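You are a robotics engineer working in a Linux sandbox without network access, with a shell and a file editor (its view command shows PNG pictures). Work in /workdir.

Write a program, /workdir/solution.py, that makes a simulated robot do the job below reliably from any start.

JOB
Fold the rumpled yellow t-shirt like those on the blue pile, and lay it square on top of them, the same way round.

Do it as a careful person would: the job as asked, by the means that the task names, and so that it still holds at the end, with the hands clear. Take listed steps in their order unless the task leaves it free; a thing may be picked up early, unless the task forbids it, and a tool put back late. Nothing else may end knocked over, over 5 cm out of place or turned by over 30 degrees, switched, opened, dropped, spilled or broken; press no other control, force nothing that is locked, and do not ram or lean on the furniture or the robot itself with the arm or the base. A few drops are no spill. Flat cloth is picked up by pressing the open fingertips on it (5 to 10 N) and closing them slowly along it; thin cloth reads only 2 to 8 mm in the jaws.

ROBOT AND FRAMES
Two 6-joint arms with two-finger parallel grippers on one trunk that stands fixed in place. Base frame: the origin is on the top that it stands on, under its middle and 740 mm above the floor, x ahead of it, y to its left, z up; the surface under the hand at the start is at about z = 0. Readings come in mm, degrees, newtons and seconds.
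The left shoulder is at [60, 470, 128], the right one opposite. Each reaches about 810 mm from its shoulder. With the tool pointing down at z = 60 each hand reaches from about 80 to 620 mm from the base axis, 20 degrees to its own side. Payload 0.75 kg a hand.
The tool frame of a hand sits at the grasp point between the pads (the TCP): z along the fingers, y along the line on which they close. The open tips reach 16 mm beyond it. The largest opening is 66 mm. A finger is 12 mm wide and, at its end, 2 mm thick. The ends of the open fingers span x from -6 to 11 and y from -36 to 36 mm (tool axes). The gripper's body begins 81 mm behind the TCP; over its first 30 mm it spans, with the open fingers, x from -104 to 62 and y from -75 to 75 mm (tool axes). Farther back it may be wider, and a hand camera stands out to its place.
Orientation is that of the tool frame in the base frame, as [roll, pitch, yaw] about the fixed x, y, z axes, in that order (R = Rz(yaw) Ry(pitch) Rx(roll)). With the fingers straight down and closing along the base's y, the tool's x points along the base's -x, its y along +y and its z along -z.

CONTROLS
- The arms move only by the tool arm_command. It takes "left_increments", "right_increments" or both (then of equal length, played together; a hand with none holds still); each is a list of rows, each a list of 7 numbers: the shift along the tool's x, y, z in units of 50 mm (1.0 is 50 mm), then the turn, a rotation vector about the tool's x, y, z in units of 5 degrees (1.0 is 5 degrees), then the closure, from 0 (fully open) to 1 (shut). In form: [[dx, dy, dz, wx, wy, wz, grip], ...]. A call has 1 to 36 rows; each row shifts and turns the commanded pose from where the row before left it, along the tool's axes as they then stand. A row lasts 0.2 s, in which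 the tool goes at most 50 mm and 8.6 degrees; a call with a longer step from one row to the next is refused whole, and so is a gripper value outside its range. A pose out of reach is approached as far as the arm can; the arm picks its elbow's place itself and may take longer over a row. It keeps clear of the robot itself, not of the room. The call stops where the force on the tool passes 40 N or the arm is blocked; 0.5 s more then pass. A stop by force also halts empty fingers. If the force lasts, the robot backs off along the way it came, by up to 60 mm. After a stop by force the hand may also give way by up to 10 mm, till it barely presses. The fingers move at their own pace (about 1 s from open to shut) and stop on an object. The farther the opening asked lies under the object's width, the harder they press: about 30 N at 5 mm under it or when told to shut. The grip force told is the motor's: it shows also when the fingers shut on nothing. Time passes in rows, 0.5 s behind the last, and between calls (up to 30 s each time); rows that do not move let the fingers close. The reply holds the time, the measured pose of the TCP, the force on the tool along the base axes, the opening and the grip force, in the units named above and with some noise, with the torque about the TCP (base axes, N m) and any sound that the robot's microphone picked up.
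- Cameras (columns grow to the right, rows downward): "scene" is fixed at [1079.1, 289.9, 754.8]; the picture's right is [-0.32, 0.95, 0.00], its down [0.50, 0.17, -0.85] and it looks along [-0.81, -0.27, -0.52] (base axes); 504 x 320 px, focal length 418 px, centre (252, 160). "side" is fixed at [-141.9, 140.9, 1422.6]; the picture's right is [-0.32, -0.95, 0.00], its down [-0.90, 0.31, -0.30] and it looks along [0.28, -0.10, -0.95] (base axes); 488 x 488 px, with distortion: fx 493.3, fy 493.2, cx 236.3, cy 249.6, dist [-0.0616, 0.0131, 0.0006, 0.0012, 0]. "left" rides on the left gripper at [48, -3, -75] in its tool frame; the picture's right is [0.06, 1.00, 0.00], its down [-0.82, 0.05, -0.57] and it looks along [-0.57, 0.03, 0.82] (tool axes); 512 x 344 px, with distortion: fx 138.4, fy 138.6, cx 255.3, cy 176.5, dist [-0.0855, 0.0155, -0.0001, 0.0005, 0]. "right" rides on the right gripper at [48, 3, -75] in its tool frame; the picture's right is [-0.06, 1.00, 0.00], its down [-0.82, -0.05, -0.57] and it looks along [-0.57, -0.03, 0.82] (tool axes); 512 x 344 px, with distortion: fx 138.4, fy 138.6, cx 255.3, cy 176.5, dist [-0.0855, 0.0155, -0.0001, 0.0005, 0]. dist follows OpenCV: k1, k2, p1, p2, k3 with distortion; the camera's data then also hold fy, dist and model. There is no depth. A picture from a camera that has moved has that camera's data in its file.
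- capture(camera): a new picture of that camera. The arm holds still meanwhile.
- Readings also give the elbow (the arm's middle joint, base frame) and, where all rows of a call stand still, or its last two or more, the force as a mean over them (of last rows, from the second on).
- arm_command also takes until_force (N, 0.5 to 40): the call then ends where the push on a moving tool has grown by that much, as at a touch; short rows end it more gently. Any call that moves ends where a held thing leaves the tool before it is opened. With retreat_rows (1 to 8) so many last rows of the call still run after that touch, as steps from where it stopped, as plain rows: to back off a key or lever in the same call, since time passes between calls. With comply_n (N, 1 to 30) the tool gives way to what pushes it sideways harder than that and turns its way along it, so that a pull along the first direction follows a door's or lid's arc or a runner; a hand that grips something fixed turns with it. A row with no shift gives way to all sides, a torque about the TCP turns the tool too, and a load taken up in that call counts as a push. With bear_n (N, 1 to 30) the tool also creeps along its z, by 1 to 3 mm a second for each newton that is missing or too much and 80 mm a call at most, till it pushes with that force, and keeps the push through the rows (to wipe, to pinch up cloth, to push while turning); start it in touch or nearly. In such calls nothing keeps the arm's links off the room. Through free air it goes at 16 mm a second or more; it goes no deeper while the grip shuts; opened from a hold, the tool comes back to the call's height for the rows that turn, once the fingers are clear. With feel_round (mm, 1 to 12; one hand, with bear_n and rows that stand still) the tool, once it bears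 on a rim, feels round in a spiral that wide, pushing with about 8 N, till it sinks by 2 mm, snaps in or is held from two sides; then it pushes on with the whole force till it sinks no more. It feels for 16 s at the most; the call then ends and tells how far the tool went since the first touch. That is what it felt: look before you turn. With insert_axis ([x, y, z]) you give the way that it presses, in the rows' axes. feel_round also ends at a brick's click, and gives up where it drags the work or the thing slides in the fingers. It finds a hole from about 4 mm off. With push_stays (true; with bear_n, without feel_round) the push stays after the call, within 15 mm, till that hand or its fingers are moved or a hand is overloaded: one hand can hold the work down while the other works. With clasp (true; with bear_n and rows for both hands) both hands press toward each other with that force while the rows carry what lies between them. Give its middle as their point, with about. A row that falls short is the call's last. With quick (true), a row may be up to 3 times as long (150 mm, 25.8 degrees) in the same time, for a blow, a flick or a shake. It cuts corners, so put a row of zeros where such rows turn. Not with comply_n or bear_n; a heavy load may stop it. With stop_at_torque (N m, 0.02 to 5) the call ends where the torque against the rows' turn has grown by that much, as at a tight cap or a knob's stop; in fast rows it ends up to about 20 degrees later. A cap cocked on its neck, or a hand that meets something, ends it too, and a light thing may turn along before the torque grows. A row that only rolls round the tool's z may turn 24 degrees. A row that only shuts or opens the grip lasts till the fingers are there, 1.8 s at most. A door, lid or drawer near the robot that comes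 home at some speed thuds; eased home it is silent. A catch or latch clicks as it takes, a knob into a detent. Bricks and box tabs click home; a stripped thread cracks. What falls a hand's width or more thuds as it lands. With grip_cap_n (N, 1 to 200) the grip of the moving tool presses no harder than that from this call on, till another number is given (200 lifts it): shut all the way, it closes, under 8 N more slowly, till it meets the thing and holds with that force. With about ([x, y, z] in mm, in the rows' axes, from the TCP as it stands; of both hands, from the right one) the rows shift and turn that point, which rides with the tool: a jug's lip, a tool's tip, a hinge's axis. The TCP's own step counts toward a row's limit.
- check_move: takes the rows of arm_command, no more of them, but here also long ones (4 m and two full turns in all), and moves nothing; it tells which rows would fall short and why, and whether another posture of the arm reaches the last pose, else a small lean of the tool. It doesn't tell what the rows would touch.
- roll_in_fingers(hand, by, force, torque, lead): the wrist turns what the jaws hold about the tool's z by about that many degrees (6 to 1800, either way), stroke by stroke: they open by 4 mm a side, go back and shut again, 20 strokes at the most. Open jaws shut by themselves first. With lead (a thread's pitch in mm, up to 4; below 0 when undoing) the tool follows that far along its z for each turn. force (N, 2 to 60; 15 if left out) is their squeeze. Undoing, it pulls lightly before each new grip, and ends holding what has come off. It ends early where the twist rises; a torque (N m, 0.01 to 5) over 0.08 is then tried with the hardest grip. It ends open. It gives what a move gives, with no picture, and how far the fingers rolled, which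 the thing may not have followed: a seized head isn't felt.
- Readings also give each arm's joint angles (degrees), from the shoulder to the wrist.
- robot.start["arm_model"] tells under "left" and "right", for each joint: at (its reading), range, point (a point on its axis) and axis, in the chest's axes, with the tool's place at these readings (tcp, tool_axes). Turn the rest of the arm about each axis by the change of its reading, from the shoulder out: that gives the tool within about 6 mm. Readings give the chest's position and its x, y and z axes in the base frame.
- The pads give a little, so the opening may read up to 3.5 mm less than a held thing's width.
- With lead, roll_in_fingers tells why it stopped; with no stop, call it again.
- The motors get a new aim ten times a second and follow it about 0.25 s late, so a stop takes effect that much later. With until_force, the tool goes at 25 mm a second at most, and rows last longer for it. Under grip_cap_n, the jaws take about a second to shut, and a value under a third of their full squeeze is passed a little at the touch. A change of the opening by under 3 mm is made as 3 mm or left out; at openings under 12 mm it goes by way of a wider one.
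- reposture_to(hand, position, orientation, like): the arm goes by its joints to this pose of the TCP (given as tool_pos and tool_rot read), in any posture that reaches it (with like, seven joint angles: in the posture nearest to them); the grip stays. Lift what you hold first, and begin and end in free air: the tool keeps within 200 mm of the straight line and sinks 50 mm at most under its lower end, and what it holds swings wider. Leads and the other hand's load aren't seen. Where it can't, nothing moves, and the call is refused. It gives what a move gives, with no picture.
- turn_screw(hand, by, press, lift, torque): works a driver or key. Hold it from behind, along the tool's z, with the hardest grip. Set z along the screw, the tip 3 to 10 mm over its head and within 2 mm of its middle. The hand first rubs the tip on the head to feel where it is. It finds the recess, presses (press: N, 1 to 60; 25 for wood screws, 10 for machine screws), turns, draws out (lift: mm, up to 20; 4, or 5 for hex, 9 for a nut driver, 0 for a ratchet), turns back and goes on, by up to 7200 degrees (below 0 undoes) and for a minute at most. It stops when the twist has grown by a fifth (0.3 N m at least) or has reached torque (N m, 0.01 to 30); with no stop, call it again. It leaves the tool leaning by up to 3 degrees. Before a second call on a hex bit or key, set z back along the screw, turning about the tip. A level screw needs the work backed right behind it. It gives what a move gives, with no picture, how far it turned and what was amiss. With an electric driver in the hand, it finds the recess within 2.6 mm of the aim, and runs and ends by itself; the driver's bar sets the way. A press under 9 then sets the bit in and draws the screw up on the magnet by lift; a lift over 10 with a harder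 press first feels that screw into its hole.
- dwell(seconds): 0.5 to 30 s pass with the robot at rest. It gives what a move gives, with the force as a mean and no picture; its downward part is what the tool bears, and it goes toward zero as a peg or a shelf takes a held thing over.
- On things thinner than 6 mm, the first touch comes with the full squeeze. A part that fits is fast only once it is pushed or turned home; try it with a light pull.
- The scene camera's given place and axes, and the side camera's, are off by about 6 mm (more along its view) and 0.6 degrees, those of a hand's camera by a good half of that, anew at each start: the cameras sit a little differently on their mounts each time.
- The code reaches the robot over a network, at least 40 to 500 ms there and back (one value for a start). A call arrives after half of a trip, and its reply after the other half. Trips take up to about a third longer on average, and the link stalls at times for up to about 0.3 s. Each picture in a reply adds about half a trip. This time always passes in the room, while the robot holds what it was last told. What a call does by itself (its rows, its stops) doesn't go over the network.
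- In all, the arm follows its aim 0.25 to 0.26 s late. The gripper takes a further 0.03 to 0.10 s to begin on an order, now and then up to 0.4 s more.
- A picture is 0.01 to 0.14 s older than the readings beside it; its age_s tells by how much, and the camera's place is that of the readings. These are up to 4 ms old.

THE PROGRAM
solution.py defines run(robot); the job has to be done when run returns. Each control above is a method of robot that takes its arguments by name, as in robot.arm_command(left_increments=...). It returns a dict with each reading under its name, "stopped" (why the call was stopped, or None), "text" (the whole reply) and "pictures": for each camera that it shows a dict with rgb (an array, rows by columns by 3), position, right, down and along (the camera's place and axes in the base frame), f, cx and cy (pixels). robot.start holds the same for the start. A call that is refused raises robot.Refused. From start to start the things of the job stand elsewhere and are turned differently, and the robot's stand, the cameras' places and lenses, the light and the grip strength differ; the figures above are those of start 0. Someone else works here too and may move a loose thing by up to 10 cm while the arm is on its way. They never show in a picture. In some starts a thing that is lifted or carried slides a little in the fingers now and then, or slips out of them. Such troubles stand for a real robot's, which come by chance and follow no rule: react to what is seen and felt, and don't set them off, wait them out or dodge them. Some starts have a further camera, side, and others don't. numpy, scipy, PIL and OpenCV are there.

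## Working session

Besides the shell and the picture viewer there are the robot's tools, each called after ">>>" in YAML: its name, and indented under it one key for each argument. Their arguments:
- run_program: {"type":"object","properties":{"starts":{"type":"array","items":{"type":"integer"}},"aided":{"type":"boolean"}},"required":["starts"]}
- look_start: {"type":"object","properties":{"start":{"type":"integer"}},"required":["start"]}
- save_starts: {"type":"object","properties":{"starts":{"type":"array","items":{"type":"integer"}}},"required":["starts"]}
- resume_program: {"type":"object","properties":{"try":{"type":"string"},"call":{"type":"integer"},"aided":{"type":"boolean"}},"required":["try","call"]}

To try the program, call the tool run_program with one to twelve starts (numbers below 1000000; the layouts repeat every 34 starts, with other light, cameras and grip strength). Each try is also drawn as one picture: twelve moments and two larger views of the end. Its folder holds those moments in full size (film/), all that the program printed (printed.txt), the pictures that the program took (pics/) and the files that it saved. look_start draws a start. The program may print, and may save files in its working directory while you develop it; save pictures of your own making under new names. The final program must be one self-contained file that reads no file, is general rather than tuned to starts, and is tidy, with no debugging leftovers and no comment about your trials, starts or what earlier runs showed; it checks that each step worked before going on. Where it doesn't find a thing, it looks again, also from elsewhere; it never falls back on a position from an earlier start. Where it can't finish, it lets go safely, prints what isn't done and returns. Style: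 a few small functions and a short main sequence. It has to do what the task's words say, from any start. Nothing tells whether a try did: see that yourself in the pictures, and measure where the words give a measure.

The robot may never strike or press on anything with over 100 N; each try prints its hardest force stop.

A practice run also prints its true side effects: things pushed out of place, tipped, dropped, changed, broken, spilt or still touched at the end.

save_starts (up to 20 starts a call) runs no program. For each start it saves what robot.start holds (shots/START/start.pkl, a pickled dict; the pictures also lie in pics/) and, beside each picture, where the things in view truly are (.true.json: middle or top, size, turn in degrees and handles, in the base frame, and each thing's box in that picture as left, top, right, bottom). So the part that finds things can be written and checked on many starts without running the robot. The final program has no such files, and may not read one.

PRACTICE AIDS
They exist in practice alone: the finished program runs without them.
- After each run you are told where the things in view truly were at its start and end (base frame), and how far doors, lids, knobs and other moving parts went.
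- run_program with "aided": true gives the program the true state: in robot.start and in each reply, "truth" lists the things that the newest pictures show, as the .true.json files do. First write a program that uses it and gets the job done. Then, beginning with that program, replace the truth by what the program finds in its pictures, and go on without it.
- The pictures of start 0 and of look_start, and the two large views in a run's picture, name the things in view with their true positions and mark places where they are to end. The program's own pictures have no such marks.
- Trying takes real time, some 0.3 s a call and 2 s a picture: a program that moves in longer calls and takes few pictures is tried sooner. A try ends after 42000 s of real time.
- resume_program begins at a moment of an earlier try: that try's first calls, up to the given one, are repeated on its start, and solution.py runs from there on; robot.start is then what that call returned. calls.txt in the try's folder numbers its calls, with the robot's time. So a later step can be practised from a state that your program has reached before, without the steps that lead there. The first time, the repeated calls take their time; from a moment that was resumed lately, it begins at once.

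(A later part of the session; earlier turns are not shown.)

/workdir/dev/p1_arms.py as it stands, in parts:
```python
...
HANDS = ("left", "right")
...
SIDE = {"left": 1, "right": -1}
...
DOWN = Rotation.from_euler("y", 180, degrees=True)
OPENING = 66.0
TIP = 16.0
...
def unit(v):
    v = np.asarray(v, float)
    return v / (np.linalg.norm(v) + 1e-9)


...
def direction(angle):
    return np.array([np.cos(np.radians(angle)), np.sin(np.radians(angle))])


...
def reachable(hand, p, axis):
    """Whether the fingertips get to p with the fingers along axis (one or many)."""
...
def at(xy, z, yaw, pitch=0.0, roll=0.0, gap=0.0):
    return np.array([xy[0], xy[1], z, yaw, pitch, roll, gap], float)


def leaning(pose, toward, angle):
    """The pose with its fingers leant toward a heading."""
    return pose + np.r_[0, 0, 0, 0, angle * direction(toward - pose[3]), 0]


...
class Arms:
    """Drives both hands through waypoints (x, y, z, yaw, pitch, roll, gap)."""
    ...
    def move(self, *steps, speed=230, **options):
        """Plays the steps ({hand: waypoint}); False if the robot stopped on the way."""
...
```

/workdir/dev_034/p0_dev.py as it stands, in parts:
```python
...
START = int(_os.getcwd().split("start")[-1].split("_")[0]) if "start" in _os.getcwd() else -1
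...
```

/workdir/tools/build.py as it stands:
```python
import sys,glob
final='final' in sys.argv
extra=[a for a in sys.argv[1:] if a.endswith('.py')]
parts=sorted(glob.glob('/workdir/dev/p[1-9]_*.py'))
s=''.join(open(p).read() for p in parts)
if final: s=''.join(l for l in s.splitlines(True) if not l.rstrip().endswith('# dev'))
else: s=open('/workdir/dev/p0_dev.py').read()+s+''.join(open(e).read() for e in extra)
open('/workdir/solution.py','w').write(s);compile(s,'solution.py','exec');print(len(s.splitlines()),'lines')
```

View /workdir/view/b.png

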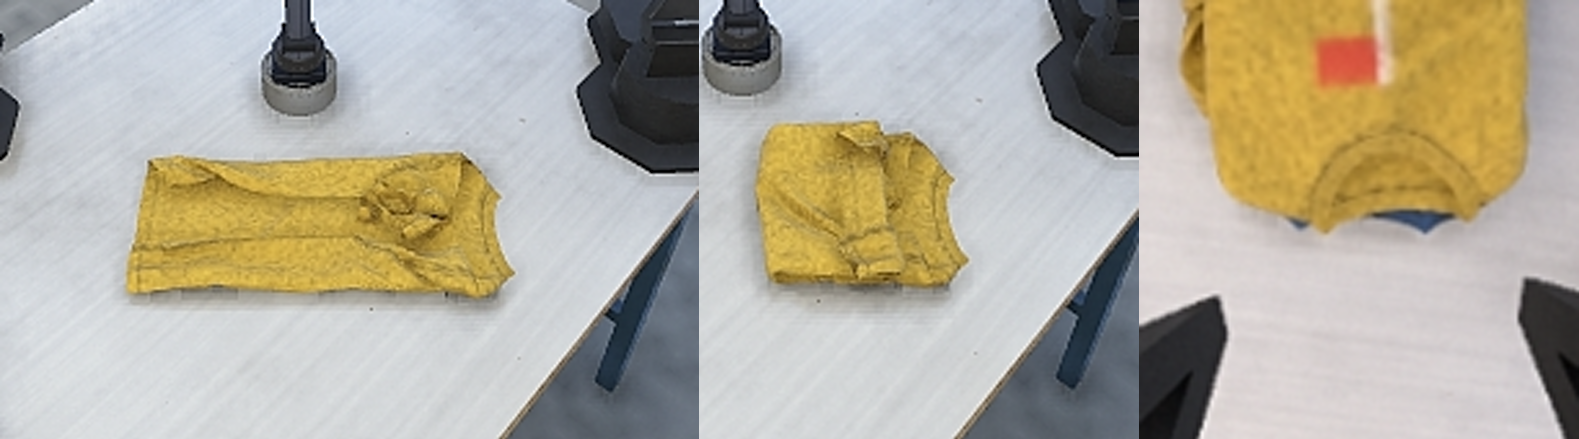

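View /workdir/view/a.png

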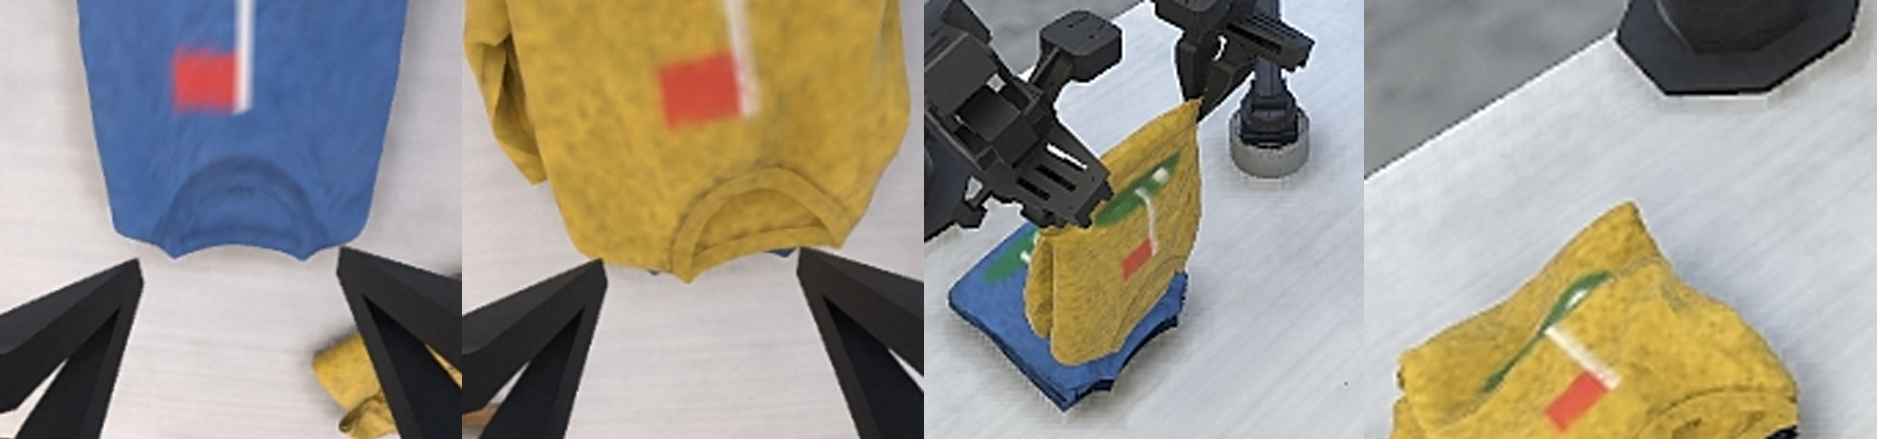

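```bash
cd /workdir
grep -B3 -A3 "robot's body" runs/035_start17/log.txt | cut -c1-300 | head -24; cat > dev/e36.py <<'E'

def run(robot):
    import json
    arms = Arms(robot); rng = np.random.default_rng(START); out = []
    hand = HANDS[START % 2]
    arms.move({hand: at((200, 230 * SIDE[hand]), 200, -50 * SIDE[hand], gap=OPENING)})
    p0, r0 = arms.aim[hand]
    for k in range(260):
        xy = direction(rng.uniform(-25, 100) * SIDE[hand]) * rng.uniform(75, 220)
        pose = leaning(at(xy, rng.choice([10, 40, 100, 200, 300]), -SIDE[hand] * rng.uniform(0, 150), gap=OPENING), rng.uniform(0, 360), rng.uniform(0, 30))
        try: turn = Rotation.from_euler("ZYX", [pose[3], -pose[4], pose[5]], degrees=True) * DOWN
        except Trouble: continue
        if not reachable(hand, pose[:3], turn.apply([0, 0, 1])): continue
        p = pose[:3] - turn.apply([0, 0, TIP])
        far = p + np.r_[unit(xy + [0, 100 * SIDE[hand]]) * 130, 0]
        rows = [np.r_[r0.inv().apply(far - p0) / 50, (r0.inv() * turn).as_rotvec(degrees=True) / 5, 0].tolist(),
                np.r_[turn.inv().apply(p - far) / 50, 0, 0, 0, 0].tolist()]
        try: text = robot.check_move(**{hand + "_increments": rows})["text"]
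        except robot.Refused as e: text = "REFUSED " + str(e)
        out.append((hand, p.tolist(), turn.as_quat().tolist(), text))
    json.dump(out, open("probe.json", "w")); print(len(out), out[0][3][:200])
E
python tools/build.py dev/e36.py
```

```text
[ 2164] state 0.761 up 142 80 [179. 211.] -80.0 ['left', 'right']
[ 2164] truth [[244.0, 155.0, 2.0], [17.0, 138.0, 12.0], [28.0, -160.0, 7.0], [321.0, -93.0, 1.0]] [237.0, -167.0, 2.0] 0.75 32.0
[ 2164] saved 16 state
[ 2196] t=205.2 | l [251, 155, 175] e[-48, -25, 54] w64.0 F[0, -1, 2] | r [65, -30, 138] e[77, -151, 32] w64.4 F[3, -7, 0]  ["right hand out of reach, approached as far as the arm can: row 12 (row 12: the arm would meet the robot's body; short by 33.0 mm and 2.0 degrees)"]
[ 2200] truth [[244.0, 155.0, 2.0], [17.0, 138.0, 12.0], [28.0, -160.0, 7.0], [321.0, -93.0, 1.0]] [237.0, -167.0, 2.0] 0.75 32.0
[ 2200] saved 17 sight
[ 2205] truth [[244.0, 155.0, 2.0], [17.0, 138.0, 12.0], [28.0, -160.0, 7.0], [321.0, -93.0, 1.0]] [237.0, -167.0, 2.0] 0.75 32.0
[ 2205] saved 18 sight
[ 2205] sight {'left': array([-15.,   0.]), 'right': array([ 12.5, -15. ])}
[ 2221] t=207.6 | l [255, 160, 148] e[-11, -17, 130] w60.1 F[0, 0, 3] | r [65, -30, 138] e[18, -146, 124] w59.7 F[3, -7, 0]  ["right hand out of reach, approached as far as the arm can: row 1 (row 1: the arm would meet the robot's body; short by 39.0 mm and 2.0 degrees)"]
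[ 2239] t=209.5 | l [254, 160, 142] e[0, 0, -6] w0.0 F[1, -1, 1] | r [64, -27, 138] e[0, 3, 0] w0.0 F[2, -2, 2]  
[ 2239] closed {'left': 0.0, 'right': 0.0}
[ 2255] t=211.2 | l [254, 161, 274] e[2, 1, -3] w40.2 F[-1, 3, -4] | r [56, -60, 248] e[-3, 2, -11] w40.2 F[0, 0, -3]  
[ 2266] t=212.4 | l [266, 162, 231] e[-31, -6, 110] w48.8 F[-1, 0, 3] | r [41, -22, 225] e[46, -143, 118] w49.5 F[4, -15, -4]  ["right hand out of reach, approached as far as the arm can: row 2 (row 2: the arm would meet the robot's body; short by 17.0 mm and 1.0 degrees)", 'the right wrist leant on
[ 2269] truth [[244.0, 155.0, 2.0], [17.0, 138.0, 12.0], [28.0, -160.0, 7.0], [321.0, -93.0, 1.0]] [237.0, -167.0, 2.0] 0.75 32.0
[ 2269] saved 19 sight
[ 2274] truth [[244.0, 155.0, 2.0], [17.0, 138.0, 12.0], [28.0, -160.0, 7.0], [321.0, -93.0, 1.0]] [237.0, -167.0, 2.0] 0.75 32.0
[ 2274] saved 20 sight
[ 2274] sight {'left': array([-17.5,   0. ]), 'right': array([  0. , -22.5])}
[ 2292] t=214.7 | l [267, 164, 196] e[6, -8, 178] w62.0 F[1, -1, 2] | r [41, -22, 225] e[2, -126, 210] w61.6 F[3, -15, -3]  ["right hand out of reach, approached as far as the arm can: row 1 (row 1: the arm would meet the robot's body; short by 41.0 mm and 2.0 degrees)", 'the right wrist leant on so
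[ 2314] t=216.9 | l [268, 164, 188] e[1, 1, -7] w0.0 F[1, -1, 1] | r [41, -21, 224] e[0, 1, 0] w0.0 F[1, -10, 2]  ['the right wrist leant on something, up to 40 N', 'hardest press of base, trunk or arm so far: 40 N']
[ 2314] closed {'left': 0.0, 'right': 0.0}
[ 2327] t=218.2 | l [268, 166, 202] e[3, 4, -124] w40.2 F[1, -2, 1] | r [42, -25, 225] e[12, 59, -119] w40.2 F[-1, 2, 2] stopped in row 3 (right hand): the arm was blocked (hand on the robot's body); the commanded pose is now the measured one ['the right wrist leant on something, up to 45 N', 'harde
[ 2342] t=219.7 | l [272, 167, 183] e[-20, -13, 62] w44.9 F[1, -3, 2] | r [42, -25, 225] e[49, -146, 120] w44.9 F[4, -15, -4]  ["right hand out of reach, approached as far as the arm can: row 1 (row 1: the arm would meet the robot's body; short by 31.0 mm and 1.0 degrees)", 'the right wrist leant on
1059 lines
```

>>> run_program:
  starts: [0,1,2,13]
  aided: true

```text
start 0: the program ran to its end; ended at 18 s after 231 calls; force stops 0; side effects: none; picture: runs/036_start0/film.png
truly, at the start (base frame, mm): yellow t-shirt middle [85.0, -151.0, 28.0], its own corners (two of the hem, then the upper outer ends) [[40.0, -199.0, 2.0], [131.0, -213.0, 2.0], [169.0, -199.0, 1.0], [-8.0, -152.0, 1.0]], the middle of its top edge [149.0, -72.0, 2.0], 20% lying open; folded blue t-shirt middle [414.0, -370.0, 31.0], turned -44.0 degrees; folded blue t-shirt middle [420.0, -377.0, 10.0], turned -46.0 degrees
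truly, at the end (base frame, mm): yellow t-shirt middle [85.0, -151.0, 28.0], its own corners (two of the hem, then the upper outer ends) [[40.0, -199.0, 2.0], [131.0, -213.0, 2.0], [169.0, -199.0, 1.0], [-8.0, -152.0, 1.0]], the middle of its top edge [149.0, -72.0, 2.0], 20% lying open; folded blue t-shirt middle [414.0, -370.0, 31.0], turned -44.0 degrees; folded blue t-shirt middle [420.0, -377.0, 10.0], turned -46.0 degrees
230 every row is in reach

start 1: the program ran to its end; ended at 31 s after 226 calls; force stops 0; side effects: none; picture: runs/036_start1/film.png
truly, at the start (base frame, mm): yellow t-shirt middle [166.0, -180.0, 28.0], its own corners (two of the hem, then the upper outer ends) [[127.0, -233.0, 2.0], [219.0, -236.0, 2.0], [255.0, -217.0, 1.0], [73.0, -192.0, 1.0]], the middle of its top edge [220.0, -93.0, 2.0], 20% lying open; folded blue t-shirt middle [485.0, -441.0, 31.0], turned -44.0 degrees; folded blue t-shirt middle [491.0, -448.0, 10.0], turned -46.0 degrees
truly, at the end (base frame, mm): yellow t-shirt middle [166.0, -180.0, 28.0], its own corners (two of the hem, then the upper outer ends) [[127.0, -233.0, 2.0], [219.0, -236.0, 2.0], [255.0, -217.0, 1.0], [73.0, -192.0, 1.0]], the middle of its top edge [220.0, -93.0, 2.0], 20% lying open; folded blue t-shirt middle [485.0, -441.0, 31.0], turned -44.0 degrees; folded blue t-shirt middle [491.0, -448.0, 10.0], turned -46.0 degrees
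225 every row is in reach

start 2: the program ran to its end; ended at 76 s after 231 calls; force stops 0; side effects: none; picture: runs/036_start2/film.png
truly, at the start (base frame, mm): yellow t-shirt middle [143.0, -123.0, 28.0], its own corners (two of the hem, then the upper outer ends) [[81.0, -143.0, 2.0], [153.0, -200.0, 2.0], [194.0, -205.0, 1.0], [60.0, -79.0, 1.0]], the middle of its top edge [237.0, -84.0, 2.0], 20% lying open; folded blue t-shirt middle [485.0, -441.0, 31.0], turned -44.0 degrees; folded blue t-shirt middle [491.0, -448.0, 10.0], turned -46.0 degrees
truly, at the end (base frame, mm): yellow t-shirt middle [143.0, -123.0, 28.0], its own corners (two of the hem, then the upper outer ends) [[81.0, -143.0, 2.0], [153.0, -200.0, 2.0], [194.0, -205.0, 1.0], [60.0, -79.0, 1.0]], the middle of its top edge [237.0, -84.0, 2.0], 20% lying open; folded blue t-shirt middle [485.0, -441.0, 31.0], turned -44.0 degrees; folded blue t-shirt middle [491.0, -448.0, 10.0], turned -46.0 degrees
230 every row is in reach

start 13: the program ran to its end; ended at 13 s after 228 calls; force stops 0; side effects: none; picture: runs/036_start13/film.png
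truly, at the start (base frame, mm): yellow t-shirt middle [167.0, -79.0, 28.0], its own corners (two of the hem, then the upper outer ends) [[109.0, -109.0, 2.0], [190.0, -154.0, 2.0], [230.0, -153.0, 1.0], [79.0, -49.0, 1.0]], the middle of its top edge [254.0, -26.0, 2.0], 20% lying open; folded blue t-shirt middle [415.0, -370.0, 31.0], turned -44.0 degrees; folded blue t-shirt middle [420.0, -377.0, 10.0], turned -46.0 degrees
truly, at the end (base frame, mm): yellow t-shirt middle [167.0, -79.0, 28.0], its own corners (two of the hem, then the upper outer ends) [[109.0, -109.0, 2.0], [190.0, -154.0, 2.0], [230.0, -153.0, 1.0], [79.0, -49.0, 1.0]], the middle of its top edge [254.0, -26.0, 2.0], 20% lying open; folded blue t-shirt middle [415.0, -370.0, 31.0], turned -44.0 degrees; folded blue t-shirt middle [420.0, -377.0, 10.0], turned -46.0 degrees
227 right hand would fall short: row 1, 2 (row 1: the arm would meet the robot's body; short by 58.0 mm and 6.0 degrees; another posture of the arm reaches the last pose)
```

```bash
cd /workdir && wc -l dev/p*.py && cat dev/p0_dev.py dev/p1_arms.py
```

```text
   55 dev/p0_dev.py
  193 dev/p1_arms.py
  141 dev/p2_sight.py
  160 dev/p3_room.py
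   90 dev/p4_grip.py
  191 dev/p5_spread.py
   61 dev/p6_fold.py
  110 dev/p7_stack.py
   37 dev/p8_main.py
 1038 total
import os as _os, time as _time, json as _json, traceback as _tb
import numpy as np, cv2
_T0 = _time.time()
_LOG = open("log.txt", "a")
START = int(_os.getcwd().split("start")[-1].split("_")[0]) if "start" in _os.getcwd() else -1
RESUMED = False
_N = [0]; TRUTH = {}; LAST = [None, None]; _MOS = [None, None]
def log(*a):
    print("[%5.0f]" % (_time.time() - _T0), *a, file=_LOG, flush=True)
def note_truth(r):
    for x in r.get("truth", []) or []:
        if "yellow" in x["name"]: TRUTH["shirt"] = x
        if "blue" in x["name"] and x["centre"][2] > 20: TRUTH["pile"] = x
    return r
def log_reading(r, aim, hands):
    note_truth(r)
    s = "t=%.1f" % r["t"]
    for h in hands:
        s += " | %s %s e%s w%.1f F%s" % (h[0], np.round(r[h + "_tool_pos"]).astype(int).tolist(), np.round(np.array(r[h + "_tool_pos"]) - aim[h][0]).astype(int).tolist(), r[h + "_gripper_width"], np.round(r[h + "_wrist_force"]).astype(int).tolist())
    extra = [l for l in r["text"].split("\n") if l and not l.startswith(("t:", "left_", "right_", "chest", "left joints", "right joints", "stops so"))]
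    log(s, r["stopped"] or "", [e for e in extra if e != r["stopped"]] or "")
def save(tag, rgb):
    _N[0] += 1; log("saved", _N[0], tag)
    cv2.imwrite("d%03d_%s.jpg" % (_N[0], tag), np.ascontiguousarray(rgb[..., ::-1]), [cv2.IMWRITE_JPEG_QUALITY, 92])
def mark(img, xy, col=(255, 0, 0), r=4):
    cv2.circle(img, tuple(int(v) for v in np.round(to_cell(np.asarray(xy)[:2]))), r, col, 1, cv2.LINE_AA)
def draw(img, poly, col):
    cv2.polylines(img, [np.round(to_cell(poly)).astype(np.int32)], True, col, 1)
def mark_truth(img):
    t = TRUTH.get("shirt")
    if t:
        for p, c in zip(t["own_corners"] + [t["neck"]], [(0, 0, 255), (0, 160, 255), (255, 0, 255), (160, 0, 160), (0, 0, 0)]):
            mark(img, p, c, 2); mark(img, p, c, 1)
        log("truth", t["own_corners"], t["neck"], t.get("lies_open"), t.get("top_z"))
def rgb_of(view):
    return np.ascontiguousarray(np.clip(view.top * 190, 0, 255).astype(np.uint8) * (view.sharpness > 0)[..., None])
def merge_picture(view, shift, votes, k):
    img = np.dstack([moved(c, shift) for c in np.moveaxis(rgb_of(view), 2, 0)]).astype(np.uint8)
    good = moved((view.known | grown(blob(view.yellow), 0)) & (view.sharpness > 0), shift) > 0
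    if k: img = np.where((good & ~_MOS[1])[..., None], img, _MOS[0]); good |= _MOS[1]; log("merged", k, shift)
    _MOS[:] = img, good
    return img
def show_shirt(tag, points=(), poly=None, text=""):
    img = np.ascontiguousarray(LAST[0]).copy(); mark_truth(img)
    for p in points: mark(img, p, (255, 0, 0), 5)
    if poly is not None: draw(img, poly, (0, 110, 0))
    img = img[70:370, 90:470].copy(); cv2.putText(img, text, (4, 292), 0, 0.6, (255, 0, 0), 2); save(tag, img)
def show_sight(view, mask, shift, pose):
    img = rgb_of(view); draw(img, outline(mask) + shift, (0, 110, 0)); mark_truth(img); p = pose[:2] + shift
    for s in (1, -1): mark(img, p + s * 22 * direction(pose[3] + 90), (255, 0, 0), 2)
    c, r = np.round(to_cell(p)).astype(int); img = np.pad(img, ((60, 60), (60, 60), (0, 0)))
    save("sight", cv2.resize(img[r:r + 120, c:c + 120], None, fx=2, fy=2, interpolation=cv2.INTER_CUBIC))
def snap(arms, tag):
    save(tag, arms.picture("scene")["rgb"])
P = dict(inset=18, turn=0, gap=40, span=315, drop=0)
import cv2
import numpy as np
from scipy import ndimage
from scipy.spatial import ConvexHull
from scipy.spatial.transform import Rotation

cv2.setNumThreads(1)
HANDS = ("left", "right")
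OTHER = {"left": "right", "right": "left"}
SIDE = {"left": 1, "right": -1}
SHOULDER = {h: np.array([60.0, 470.0 * SIDE[h], 128.0]) for h in HANDS}
UPPER_ARM, FOREARM, HAND = 306.0, 300.0, 216.0
DOWN = Rotation.from_euler("y", 180, degrees=True)
OPENING = 66.0
TIP = 16.0
BODY = np.array([(-95, 0, -108, 28), (-50, 0, -125, 28), (0, 50, -95, 26), (0, -50, -95, 26),
                 (45, 0, -80, 20), (0, 0, -145, 40), (0, 0, -200, 42)], float)


class Trouble(Exception):
    """A step did not work."""


def unit(v):
    v = np.asarray(v, float)
    return v / (np.linalg.norm(v) + 1e-9)


def heading(v):
    return np.degrees(np.arctan2(v[1], v[0]))


def direction(angle):
    return np.array([np.cos(np.radians(angle)), np.sin(np.radians(angle))])


def wrap(angle, period=360):
    return (angle + period / 2) % period - period / 2


def azimuth(hand, p):
    return heading(np.asarray(p[:2]) - SHOULDER[hand][:2])


def radius(hand, p):
    return np.linalg.norm(np.asarray(p)[..., :2] - SHOULDER[hand][:2], axis=-1)


def reachable(hand, p, axis):
    """Whether the fingertips get to p with the fingers along axis (one or many)."""
    wrist = p - HAND * axis - SHOULDER[hand]
    span = np.linalg.norm(wrist, axis=-1)
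    flat = np.linalg.norm(wrist[..., :2], axis=-1)
    bend = np.arccos(np.clip((span ** 2 + FOREARM ** 2 - UPPER_ARM ** 2) / (2 * span * FOREARM), -1, 1))
    rise = np.arctan2(wrist[..., 2], flat) - bend
    outward = (axis[..., :2] * wrist[..., :2]).sum(-1) / flat
    fold = np.degrees(np.arccos(np.clip(np.cos(rise) * outward + np.sin(rise) * axis[..., 2], -1, 1)))
    return (span < 588) & (fold < 116)


def attitude(hand, pose):
    """Tool orientation for pose = (x, y, z, yaw, pitch, roll): turned clear of the mast, leant out as far as reach needs."""
    inner, from_mast = -SIDE[hand], max(np.linalg.norm(pose[:2]), 60)
    most = 180 + inner * heading(pose) - np.degrees(np.arcsin(55 / from_mast)) + 2 * max(from_mast - 140, 0)
    turn = Rotation.from_euler("ZYX", [inner * min(inner * pose[3], most), -pose[4], pose[5]], degrees=True) * DOWN
    hinge = np.append(direction(azimuth(hand, pose) - 90), 0)
    leans = Rotation.from_rotvec(np.arange(0, 125, 0.5)[:, None] * hinge, degrees=True)
    good = reachable(hand, np.asarray(pose[:3]), leans.apply(turn.apply([0, 0, 1])))
    if not good.any():
        raise Trouble("the %s hand cannot reach %s" % (hand, np.round(pose[:3])))
    return leans[int(good.argmax())] * turn


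def at(xy, z, yaw, pitch=0.0, roll=0.0, gap=0.0):
    return np.array([xy[0], xy[1], z, yaw, pitch, roll, gap], float)


def leaning(pose, toward, angle):
    """The pose with its fingers leant toward a heading."""
    return pose + np.r_[0, 0, 0, 0, angle * direction(toward - pose[3]), 0]


def room_between(places):
    """Millimetres between the bodies of the two hands."""
    left, right = (places[h][0] + places[h][1].apply(BODY[:, :3]) for h in HANDS)
    return (np.linalg.norm(left[:, None] - right, axis=2) - BODY[:, 3:] - BODY[:, 3]).min()


class Arms:
    """Drives both hands through waypoints (x, y, z, yaw, pitch, roll, gap)."""

    def __init__(self, robot):
        self.robot, self.reading = robot, robot.start
        self.aim, self.way = {}, {}
        for hand in HANDS:
            self.resync(hand)

    def measured(self, hand):
        return (np.array(self.reading[hand + "_tool_pos"], float),
                Rotation.from_euler("xyz", self.reading[hand + "_tool_rot"], degrees=True))

    def gap(self, hand):
        return self.reading[hand + "_gripper_width"]

    def resync(self, hand):
        p, turn = self.aim[hand] = self.measured(hand)
        yaw, pitch, roll = (turn * DOWN.inv()).as_euler("ZYX", degrees=True)
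        gap = self.way[hand][6] if hand in self.way else (self.gap(hand) if self.gap(hand) > 14 else 0)
        tip = p + turn.apply([0, 0, TIP])
        self.way[hand] = at(tip, tip[2], yaw, -pitch, roll, gap)

    def track(self, steps, speed, spin):
        """Rows of poses for the hands that move, as long as the robot allows."""
        hands = [h for h in HANDS if any(h in s for s in steps)]
        way, last, rows = dict(self.way), dict(self.aim), []
        for step in steps:
            goal = {h: np.asarray(step.get(h, way[h]), float) for h in hands}
            pace = step.get("speed", speed) * 0.2
            size = max(max(np.linalg.norm((goal[h] - way[h])[:3]), 5 * np.abs(goal[h] - way[h])[3:6].max()) for h in hands)
            shares = np.linspace(0, 1, int(size / 25) + 2)
            cost, before = [0.0], last
            for share in shares[1:]:
                now = self.places({h: way[h] + share * (goal[h] - way[h]) for h in hands})
                cost.append(cost[-1] + 1e-6 + max(max(np.linalg.norm(now[h][0] - before[h][0]) / pace,
                            np.degrees((before[h][1].inv() * now[h][1]).magnitude()) / spin) for h in hands))
                before = now
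            count = max(int(np.ceil(cost[-1])), step.get("rows", 1))
            for share in np.interp(np.arange(1, count + 1) / count * cost[-1], cost, shares):
                between = {h: way[h] + share * (goal[h] - way[h]) for h in hands}
                last = self.places(between)
                rows.append((between, last))
            way.update(goal)
        return hands, rows

    def places(self, ways):
        """The tools' positions and orientations at the waypoints, leant apart where the hands would meet."""
        both = {**self.way, **ways}
        for lean in range(45):
            turns = {h: attitude(h, leaning(way, heading(both[OTHER[h]] - way), lean)) for h, way in ways.items()}
            places = {h: (ways[h][:3] - turn.apply([0, 0, TIP]), turn) for h, turn in turns.items()}
            if room_between({**self.aim, **places}) > 18:
                return places
        raise Trouble("the hands would meet")

    def move(self, *steps, speed=230, **options):
        """Plays the steps ({hand: waypoint}); False if the robot stopped on the way."""
        quick = 3 if options.get("quick") else 1
        hands, rows = self.track(steps, speed, 7.5 * quick)
        increments = {h: [] for h in hands}
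        aim = dict(self.aim)
        for way, poses in rows:
            spins = {h: (aim[h][1].inv() * poses[h][1]).as_rotvec(degrees=True) for h in hands}
            shifts = {h: poses[h][0] - aim[h][0] for h in hands}
            parts = int(max(max(np.linalg.norm(spins[h]) / 8.5, np.linalg.norm(shifts[h]) / 49.5) for h in hands) / quick) + 1
            for h in hands:
                for k in range(parts):
                    frame = aim[h][1] * Rotation.from_rotvec(spins[h] * k / parts, degrees=True)
                    row = np.r_[frame.inv().apply(shifts[h]) / 50 / parts, spins[h] / 5 / parts,
                                np.clip(1 - way[h][6] / OPENING, 0, 1)]
                    increments[h].append(row.tolist())
            aim.update(poses)
        for first in range(0, len(increments[hands[0]]), 36):
            chunk = {h + "_increments": increments[h][first:first + 36] for h in hands}
            self.reading = self.robot.arm_command(**chunk, **options)
            log_reading(self.reading, aim, hands)  # dev
            if self.reading["stopped"]:
                for h in hands:
                    self.way[h][6] = OPENING * (1 - chunk[h + "_increments"][0][6])
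                    self.resync(h)
                return False
        self.aim = aim
        self.way.update(rows[-1][0])
        arrived = True
        for h in hands:
            error = self.measured(h)[0] - aim[h][0]
            if "bear_n" in options:
                self.aim[h] = (aim[h][0] + [0, 0, error[2] - 4], aim[h][1])
            elif np.linalg.norm(error) > 45:
                self.resync(h)
                arrived = False
            else:
                self.aim[h] = (aim[h][0] + 0.6 * error, aim[h][1])
        return arrived

    def shifted(self, hand, dx=0.0, dy=0.0, dz=0.0, gap=None):
        way = self.way[hand] + [dx, dy, dz, 0, 0, 0, 0]
        way[6] = way[6] if gap is None else gap
        return way

    def picture(self, camera):
        reply = self.robot.capture(camera=camera)
        note_truth(reply)  # dev
        return reply["pictures"][camera]
```

```bash
cd /workdir && cat dev/p2_sight.py dev/p3_room.py
```

```text
CELL = 2.5
X_TOP, Y_LEFT = 800.0, 700.0
GRID = np.dstack(np.meshgrid(np.arange(X_TOP, -200, -CELL), np.arange(Y_LEFT, -700, -CELL), indexing="ij")).astype(np.float32)


class Frame:
    """A place and heading on the table: frame(u, v) lies u along the heading and v to its left."""

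    def __init__(self, origin, angle=0.0):
        self.origin, self.angle = np.asarray(origin, float), angle
        self.axes = np.array([direction(angle), direction(angle + 90)])

    def __call__(self, *uv):
        return self.origin + np.squeeze(np.asarray(uv, float)) @ self.axes

    def local(self, points):
        return (points - self.origin) @ self.axes.T


def to_cell(xy):
    xy = np.asarray(xy, float)
    return np.stack([(Y_LEFT - xy[..., 1]) / CELL, (X_TOP - xy[..., 0]) / CELL], -1)


def distance(point):
    return np.linalg.norm(GRID - np.float32(point), axis=2)


def disc(reach):
    size = 2 * int(reach / CELL) + 1
    return cv2.getStructuringElement(cv2.MORPH_ELLIPSE, (size, size))


def grown(mask, by):
    return (cv2.dilate if by > 0 else cv2.erode)(mask.astype(np.uint8), disc(abs(by))) > 0


def opened(mask, by):
    return grown(grown(mask, -by), by)


def blob(mask):
    """The largest piece of a mask, without specks, cracks and holes."""
    labels = ndimage.label(opened(opened(opened(mask, 3), -8), 5))[0]
    return ndimage.binary_fill_holes(labels == 1 + np.bincount(labels.ravel(), minlength=2)[1:].argmax())


def depth(mask):
    """Millimetres inside the mask, negative outside."""
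    inner, outer = (cv2.distanceTransform(m.astype(np.uint8), cv2.DIST_L2, 5) for m in (mask, ~mask))
    return (inner - outer) * CELL


def outline(mask):
    cells = max(cv2.findContours(mask.astype(np.uint8), cv2.RETR_EXTERNAL, cv2.CHAIN_APPROX_NONE)[0], key=len)[:, 0]
    return GRID[cells[:, 1], cells[:, 0]].astype(float)


def painted(polygon):
    return cv2.fillPoly(np.zeros(GRID.shape[:2], np.uint8), [np.round(to_cell(polygon) * 4).astype(np.int32)], 1, shift=2) > 0


def project(picture, z):
    """Pixels at which a picture shows the grid at height z; far outside for cells that it can't show."""
    points = np.dstack([GRID, np.full(GRID.shape[:2], z, np.float32)])
    rays = (points - np.float32(picture["position"])) @ np.float32([picture["right"], picture["down"], picture["along"]]).T
    ahead = np.maximum(rays[..., 2], 1e-3)
    x, y = np.clip(rays[..., 0] / ahead, -9, 9), np.clip(rays[..., 1] / ahead, -9, 9)
    k1, k2, p1, p2, k3 = np.float32(picture.get("dist", np.zeros(5)))
    r2 = x * x + y * y
    gain = np.where(r2 < 6, 1 + r2 * (k1 + r2 * (k2 + r2 * k3)), 9)
    u = picture["cx"] + picture["f"] * (x * gain + 2 * p1 * x * y + p2 * (r2 + 2 * x * x))
    v = picture["cy"] + picture.get("fy", picture["f"]) * (y * gain + 2 * p2 * x * y + p1 * (r2 + 2 * y * y))
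    return u.astype(np.float32), v.astype(np.float32)


class View:
    """A picture laid on the plane at height z and sorted by colour."""

    def __init__(self, picture, camera, z):
        u, v = project(picture, z)
        rgb = np.ascontiguousarray(picture["rgb"])
        free = (u > 1) & (u < rgb.shape[1] - 2) & (v > 1) & (v < rgb.shape[0] - 2)
        if camera in HANDS:
            aside = np.abs(u - picture["cx"])
            free &= (v < 138 + 0.14 * aside) | ((aside < 0.3 * v - 15) & (v < 230))
        (u_down, u_right), (v_down, v_right) = np.gradient(u), np.gradient(v)
        self.sharpness = np.abs(u_down * v_right - u_right * v_down) * grown(free, -3)
        top = cv2.remap(rgb, u, v, cv2.INTER_CUBIC).astype(np.float32) + 3
        top /= self.table_colour(top)
        self.top = top  # dev
        r, g, b = np.moveaxis(top, 2, 0)
        self.light = top.min(2)
        tint = 1 - self.light / top.max(2)
        warmth = (np.minimum(r, g) - b) / top.max(2) * (g > 0.62 * r) * (g < 1.03 * r) * (r > 0.15)
        self.yellow = (warmth > 0.23) & grown(opened(warmth > 0.34, 3), 8)
        self.blue = (b > 1.6 * r) & (b > 1.15 * g) & (b > 0.35)
        self.red = (r > 1.7 * g) & (r > 1.5 * b) & (r > 0.45)
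        self.green = (g > 1.2 * r) & (g > 1.05 * b) & (g > 0.25)
        other = ((self.light < 0.5) | (tint > 0.35)) & ~self.yellow & ~self.blue
        self.known = (self.sharpness > 0.04) & ~grown(opened(other, 8), 5)

    def table_colour(self, top):
        near = (self.sharpness > 0.04) & (distance((200, 0)) < 560)
        pale = near & (top.min(2) > 0.72 * top.max(2))
        if pale.sum() < 200:
            return np.float32(200)
        bright = top[pale][:, 1]
        weight = np.cumsum(np.minimum(self.sharpness[pale], 3)[bright.argsort()])
        level = np.sort(bright)[np.searchsorted(weight, 0.8 * weight[-1])]
        return np.median(top[pale][np.abs(bright / level - 1) < 0.1], axis=0)

    def votes(self, mask):
        """+1 where the mask is, -1 where it isn't, 0 where the picture doesn't tell."""
        return (2 * mask.astype(np.float32) - 1) * self.known


def least_clash(votes, reference, slack):
    """The shift that makes one map of votes contradict another least, and in how many cells it then does."""
    room = int(slack / CELL)
    rows, columns = (slice(k.min(), k.max() + 1) for k in np.nonzero(votes))
    window = np.pad(reference, room)[rows.start:rows.stop + 2 * room, columns.start:columns.stop + 2 * room]
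    shifts = np.dstack(np.mgrid[room:-room - 1:-1, room:-room - 1:-1]) * CELL
    clash = sum(cv2.matchTemplate(np.float32(window * s < 0), np.float32(votes[rows, columns] * s > 0), cv2.TM_CCORR) for s in (1, -1))
    best = np.unravel_index((clash + 0.04 * (shifts ** 2).sum(2)).argmin(), clash.shape)
    return shifts[best], clash[best]


def moved(image, shift):
    column, row = -np.round(np.asarray(shift)[::-1] / CELL)
    return cv2.warpAffine(np.float32(image), np.float32([[1, 0, column], [0, 1, row]]), image.shape[::-1])


def box(mask, along):
    """The middle, heading and sides of the rectangle round a mask whose length lies nearest to along."""
    points = outline(mask)
    angle = along + wrap(cv2.minAreaRect(np.float32(points))[2] - along, 90)
    low, high = np.percentile(Frame((0, 0), angle).local(points), (6, 94), axis=0)
    return Frame(Frame((0, 0), angle)((low + high) / 2), angle), high - low + CELL


HALF_SHIRT = np.array([(0, 157), (259, 160), (245, 205), (330, 255), (388, 132), (423, 51), (406, 0)], float)
SHIRT = np.vstack([HALF_SHIRT, HALF_SHIRT[-2::-1] * [1, -1]])
CORNERS = np.array([(1, 1), (1, -1), (-1, -1), (-1, 1)], float)
PILE, PILE_TOP = CORNERS * [106, 88], 41.0
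PARK = {h: at((260, 480 * SIDE[h]), 250, 0, gap=OPENING) for h in HANDS}


def view_pose(hand, target, height):
    """A pose from which the hand's camera has the target in the middle of its free view."""
    yaw = azimuth(hand, target)
    for pitch in range(0, 60, 3):
        xy = np.asarray(target) - direction(yaw) * (height * np.tan(np.radians(pitch)) - 45)
        axis = np.append(direction(yaw) * np.sin(np.radians(pitch)), -np.cos(np.radians(pitch)))
        if reachable(hand, np.append(xy, height), axis) and radius(hand, xy) < 730 - height:
            break
    return at(xy, height, yaw, pitch, gap=OPENING)


def look(arms, camera, z):
    return View(arms.picture(camera), camera, z)


def look_at(arms, target, height, z):
    """Looks at a place with the nearer hand, the other one parked."""
    hand = min(HANDS, key=lambda h: radius(h, target))
    arms.move({**PARK, hand: view_pose(hand, target, height)})
    return look(arms, hand, z)


def table_in(views):
    """The cells that most views show as table top, or as cloth lying on it."""
    votes = 0
    for view in views:
        covered = grown(opened(view.yellow | view.blue, 8), 30)
        votes += view.sharpness * np.where(covered, 0.3, view.votes(cv2.blur(view.light, (5, 5)) > 0.82))
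    return blob(opened(blob(votes > 0), 70))


def pile_in(view, near, collar=None):
    """The pile's mask and frame, heading to its collar: the print's red flag is nearer to that than its green."""
    colours = view.blue | view.red | view.green | (view.yellow if collar is not None else False)
    top = blob(colours & (view.sharpness > 0) & (distance(near) < 240))
    red, green = (GRID[colour & grown(top, -5)] for colour in (view.red, view.green))
    if collar is None and min(len(red), len(green)) > 30:
        collar = heading(red.mean(0) - green.mean(0))
    if top.sum() * CELL ** 2 < 28000 or collar is None:
        return top, None
    return top, box(top, collar)[0]


def refine(view, seen, mask, point, slack=60):
    """How far from where a mask has it a close view shows the part round a point."""
    votes = view.votes(seen) * (distance(point) < 110)
    if not (votes > 0).any():
        raise Trouble("the cloth is not where it was seen")
    return -least_clash(votes, np.where(mask, 1, -1), slack)[0]


class Room:
    """What is known of the table, and where on it the pile lies."""

    def __init__(self, arms):
        self.arms, self.pile = arms, None
        self.cameras = [c for c in ("side", "scene") if c in arms.robot.start["pictures"]]
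        self.cameras = ["side", "scene"] if arms.robot.start["t"] > 0 else self.cameras  # dev
        self.cameras = self.cameras[-1:] if START % 2 == 0 else self.cameras  # dev
        views = [look(arms, c, 0) for c in self.cameras]
        for poses in ({h: at((300, 380 * SIDE[h]), 380, 0, 8, gap=OPENING) for h in HANDS},
                      {h: view_pose(h, (280, 130 * SIDE[h]), 380) for h in HANDS}):
            arms.move(poses)
            views += [look(arms, h, 0) for h in HANDS]
        self.table = table_in(views)
        blue = blob((sum(v.sharpness * v.votes(v.blue) for v in views) > 0) & self.table)
        if not blue.any():
            raise Trouble("the blue pile was not found")
        self.find_pile(GRID[blue].mean(0))
        self.hem_hand, self.sleeve_hand = HANDS if self.pile.origin[1] > 0 else HANDS[::-1]

    def find_pile(self, near):
        """Measures the pile from above, and then from close by."""
        collar = self.pile.angle if self.pile else None
        for height in (270, 330, 270):
            top, pile = pile_in(look_at(self.arms, near, height, PILE_TOP), near, collar)
            if pile and np.linalg.norm(pile.origin - near) < 45:
                view = look_at(self.arms, pile.origin, 145, PILE_TOP)
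                seen = pile_in(view, pile.origin, pile.angle)[0]
                self.pile = Frame(pile.origin - least_clash(view.votes(seen) * grown(top, 50), np.where(top, 1, -1), 30)[0], pile.angle)
                log("pile", pile.origin.round(), self.pile.origin.round(), round(pile.angle), TRUTH.get("pile", {}).get("centre"), TRUTH.get("pile", {}).get("yaw"))  # dev
                return self.pile
            near = GRID[top].mean(0) if top.any() else near
        raise Trouble("the blue pile could not be measured")

    def crowding(self, points):
        """Squared millimetres by which points come too near the table's edge, the pile or the robot."""
        free = depth(self.table & ~painted(self.pile(PILE * 1.08)) & (distance((0, 0)) > 55))
        cells = np.moveaxis(to_cell(points)[..., ::-1], -1, 0)
        return np.maximum(20 - ndimage.map_coordinates(free, cells, order=0, mode="nearest"), 0) ** 2

    def cost(self, frame, shape, effort):
        shape = np.asarray(shape, float)
        body = [shape.mean(0) + size * (p + share * (q - p) - shape.mean(0))
                for p, q in zip(shape, np.roll(shape, 1, 0)) for share in np.arange(0, 1, 45 / np.linalg.norm(q - p)) for size in (1, 0.7)]
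        return self.crowding(np.array([frame(p) for p in body])).sum(0) + effort(frame)

    def plan(self, angles, shape, effort):
        """The frame that keeps a shape on free table and asks the least effort of the arms."""
        origins = GRID[::5, ::5].reshape(-1, 2)
        origins = origins[(origins[:, 0] > 0) & (origins[:, 0] < 600) & (np.abs(origins[:, 1]) < 420)]
        costs = np.array([self.cost(Frame(origins, a), shape, effort) + 2 * (a - np.mean(angles)) ** 2 for a in angles])
        turn, place = np.unravel_index(costs.argmin(), costs.shape)
        log("plan", origins[place], angles[turn], round(costs.min()))  # dev
        return Frame(origins[place], angles[turn])

    def find_shirt(self, z=3.0):
        """The shirt's mask, and whether its print shows; the hands look where the fixed cameras can't."""
        self.arms.move(PARK)
        around = grown(self.table, 50)
        votes, unseen, red = np.zeros(around.shape, np.float32), np.ones(around.shape, bool), np.zeros(around.shape, bool)
        places = [(280, 150), (280, -150), (150, 280), (150, -280)]
        view, cameras = look(self.arms, self.cameras[0], z), self.cameras[1:]
        for _ in range(7):
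            new = view.votes(view.yellow) * around
            shift = least_clash(new, votes, 45)[0] if ((new > 0) & (votes > 0)).sum() > 800 else (0, 0)
            votes = np.where(votes != 0, votes, moved(new, shift))
            red |= moved(view.red & (view.sharpness > 0), shift) > 0
            picture = merge_picture(view, shift, votes, _)  # dev
            shirt = blob(votes > 0)
            hidden = opened(grown(shirt, 15) & ~shirt & (votes == 0) & unseen & around, 4)
            found = shirt.sum() * CELL ** 2 > 12000
            if found and hidden.sum() < 70:
                break
            if cameras:
                view = look(self.arms, cameras.pop(), z)
            elif found or places:
                target = GRID[hidden][np.argsort(GRID[hidden][:, 1])[hidden.sum() // 2]] if found else places.pop(0)
                view = look_at(self.arms, target, 330, z)
                unseen &= (view.sharpness < 0.15) & (distance(target) > 60)
        if not found:
            raise Trouble("the yellow shirt was not found")
        LAST[:] = [picture, shirt]  # dev
        return shirt, (opened(red, 3) & shirt).sum() > 40


def strain(hand, points, limit):
    """Squared millimetres by which points lie outside a hand's easy reach."""
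    reach = radius(hand, points)
    cramped = np.maximum(200 - reach, 0) + np.maximum(115 - np.linalg.norm(points, axis=-1), 0)
    return np.maximum(reach - limit, 0) ** 2 + 9 * cramped ** 2 + np.maximum(30 - points[..., 0], 0) ** 2 + 1e-3 * (reach - 450) ** 2


def strains(*pairs):
    """The effort of taking the pairs (first, second, limit) with left and right hand, and the other way round."""
    return [sum(strain(one, first, limit) + strain(OTHER[one], second, limit) for first, second, limit in pairs) for one in HANDS]


def share_out(*pairs):
    """The hands for the first and the second points of the pairs."""
    return HANDS if np.argmin(strains(*pairs)) == 0 else HANDS[::-1]
```

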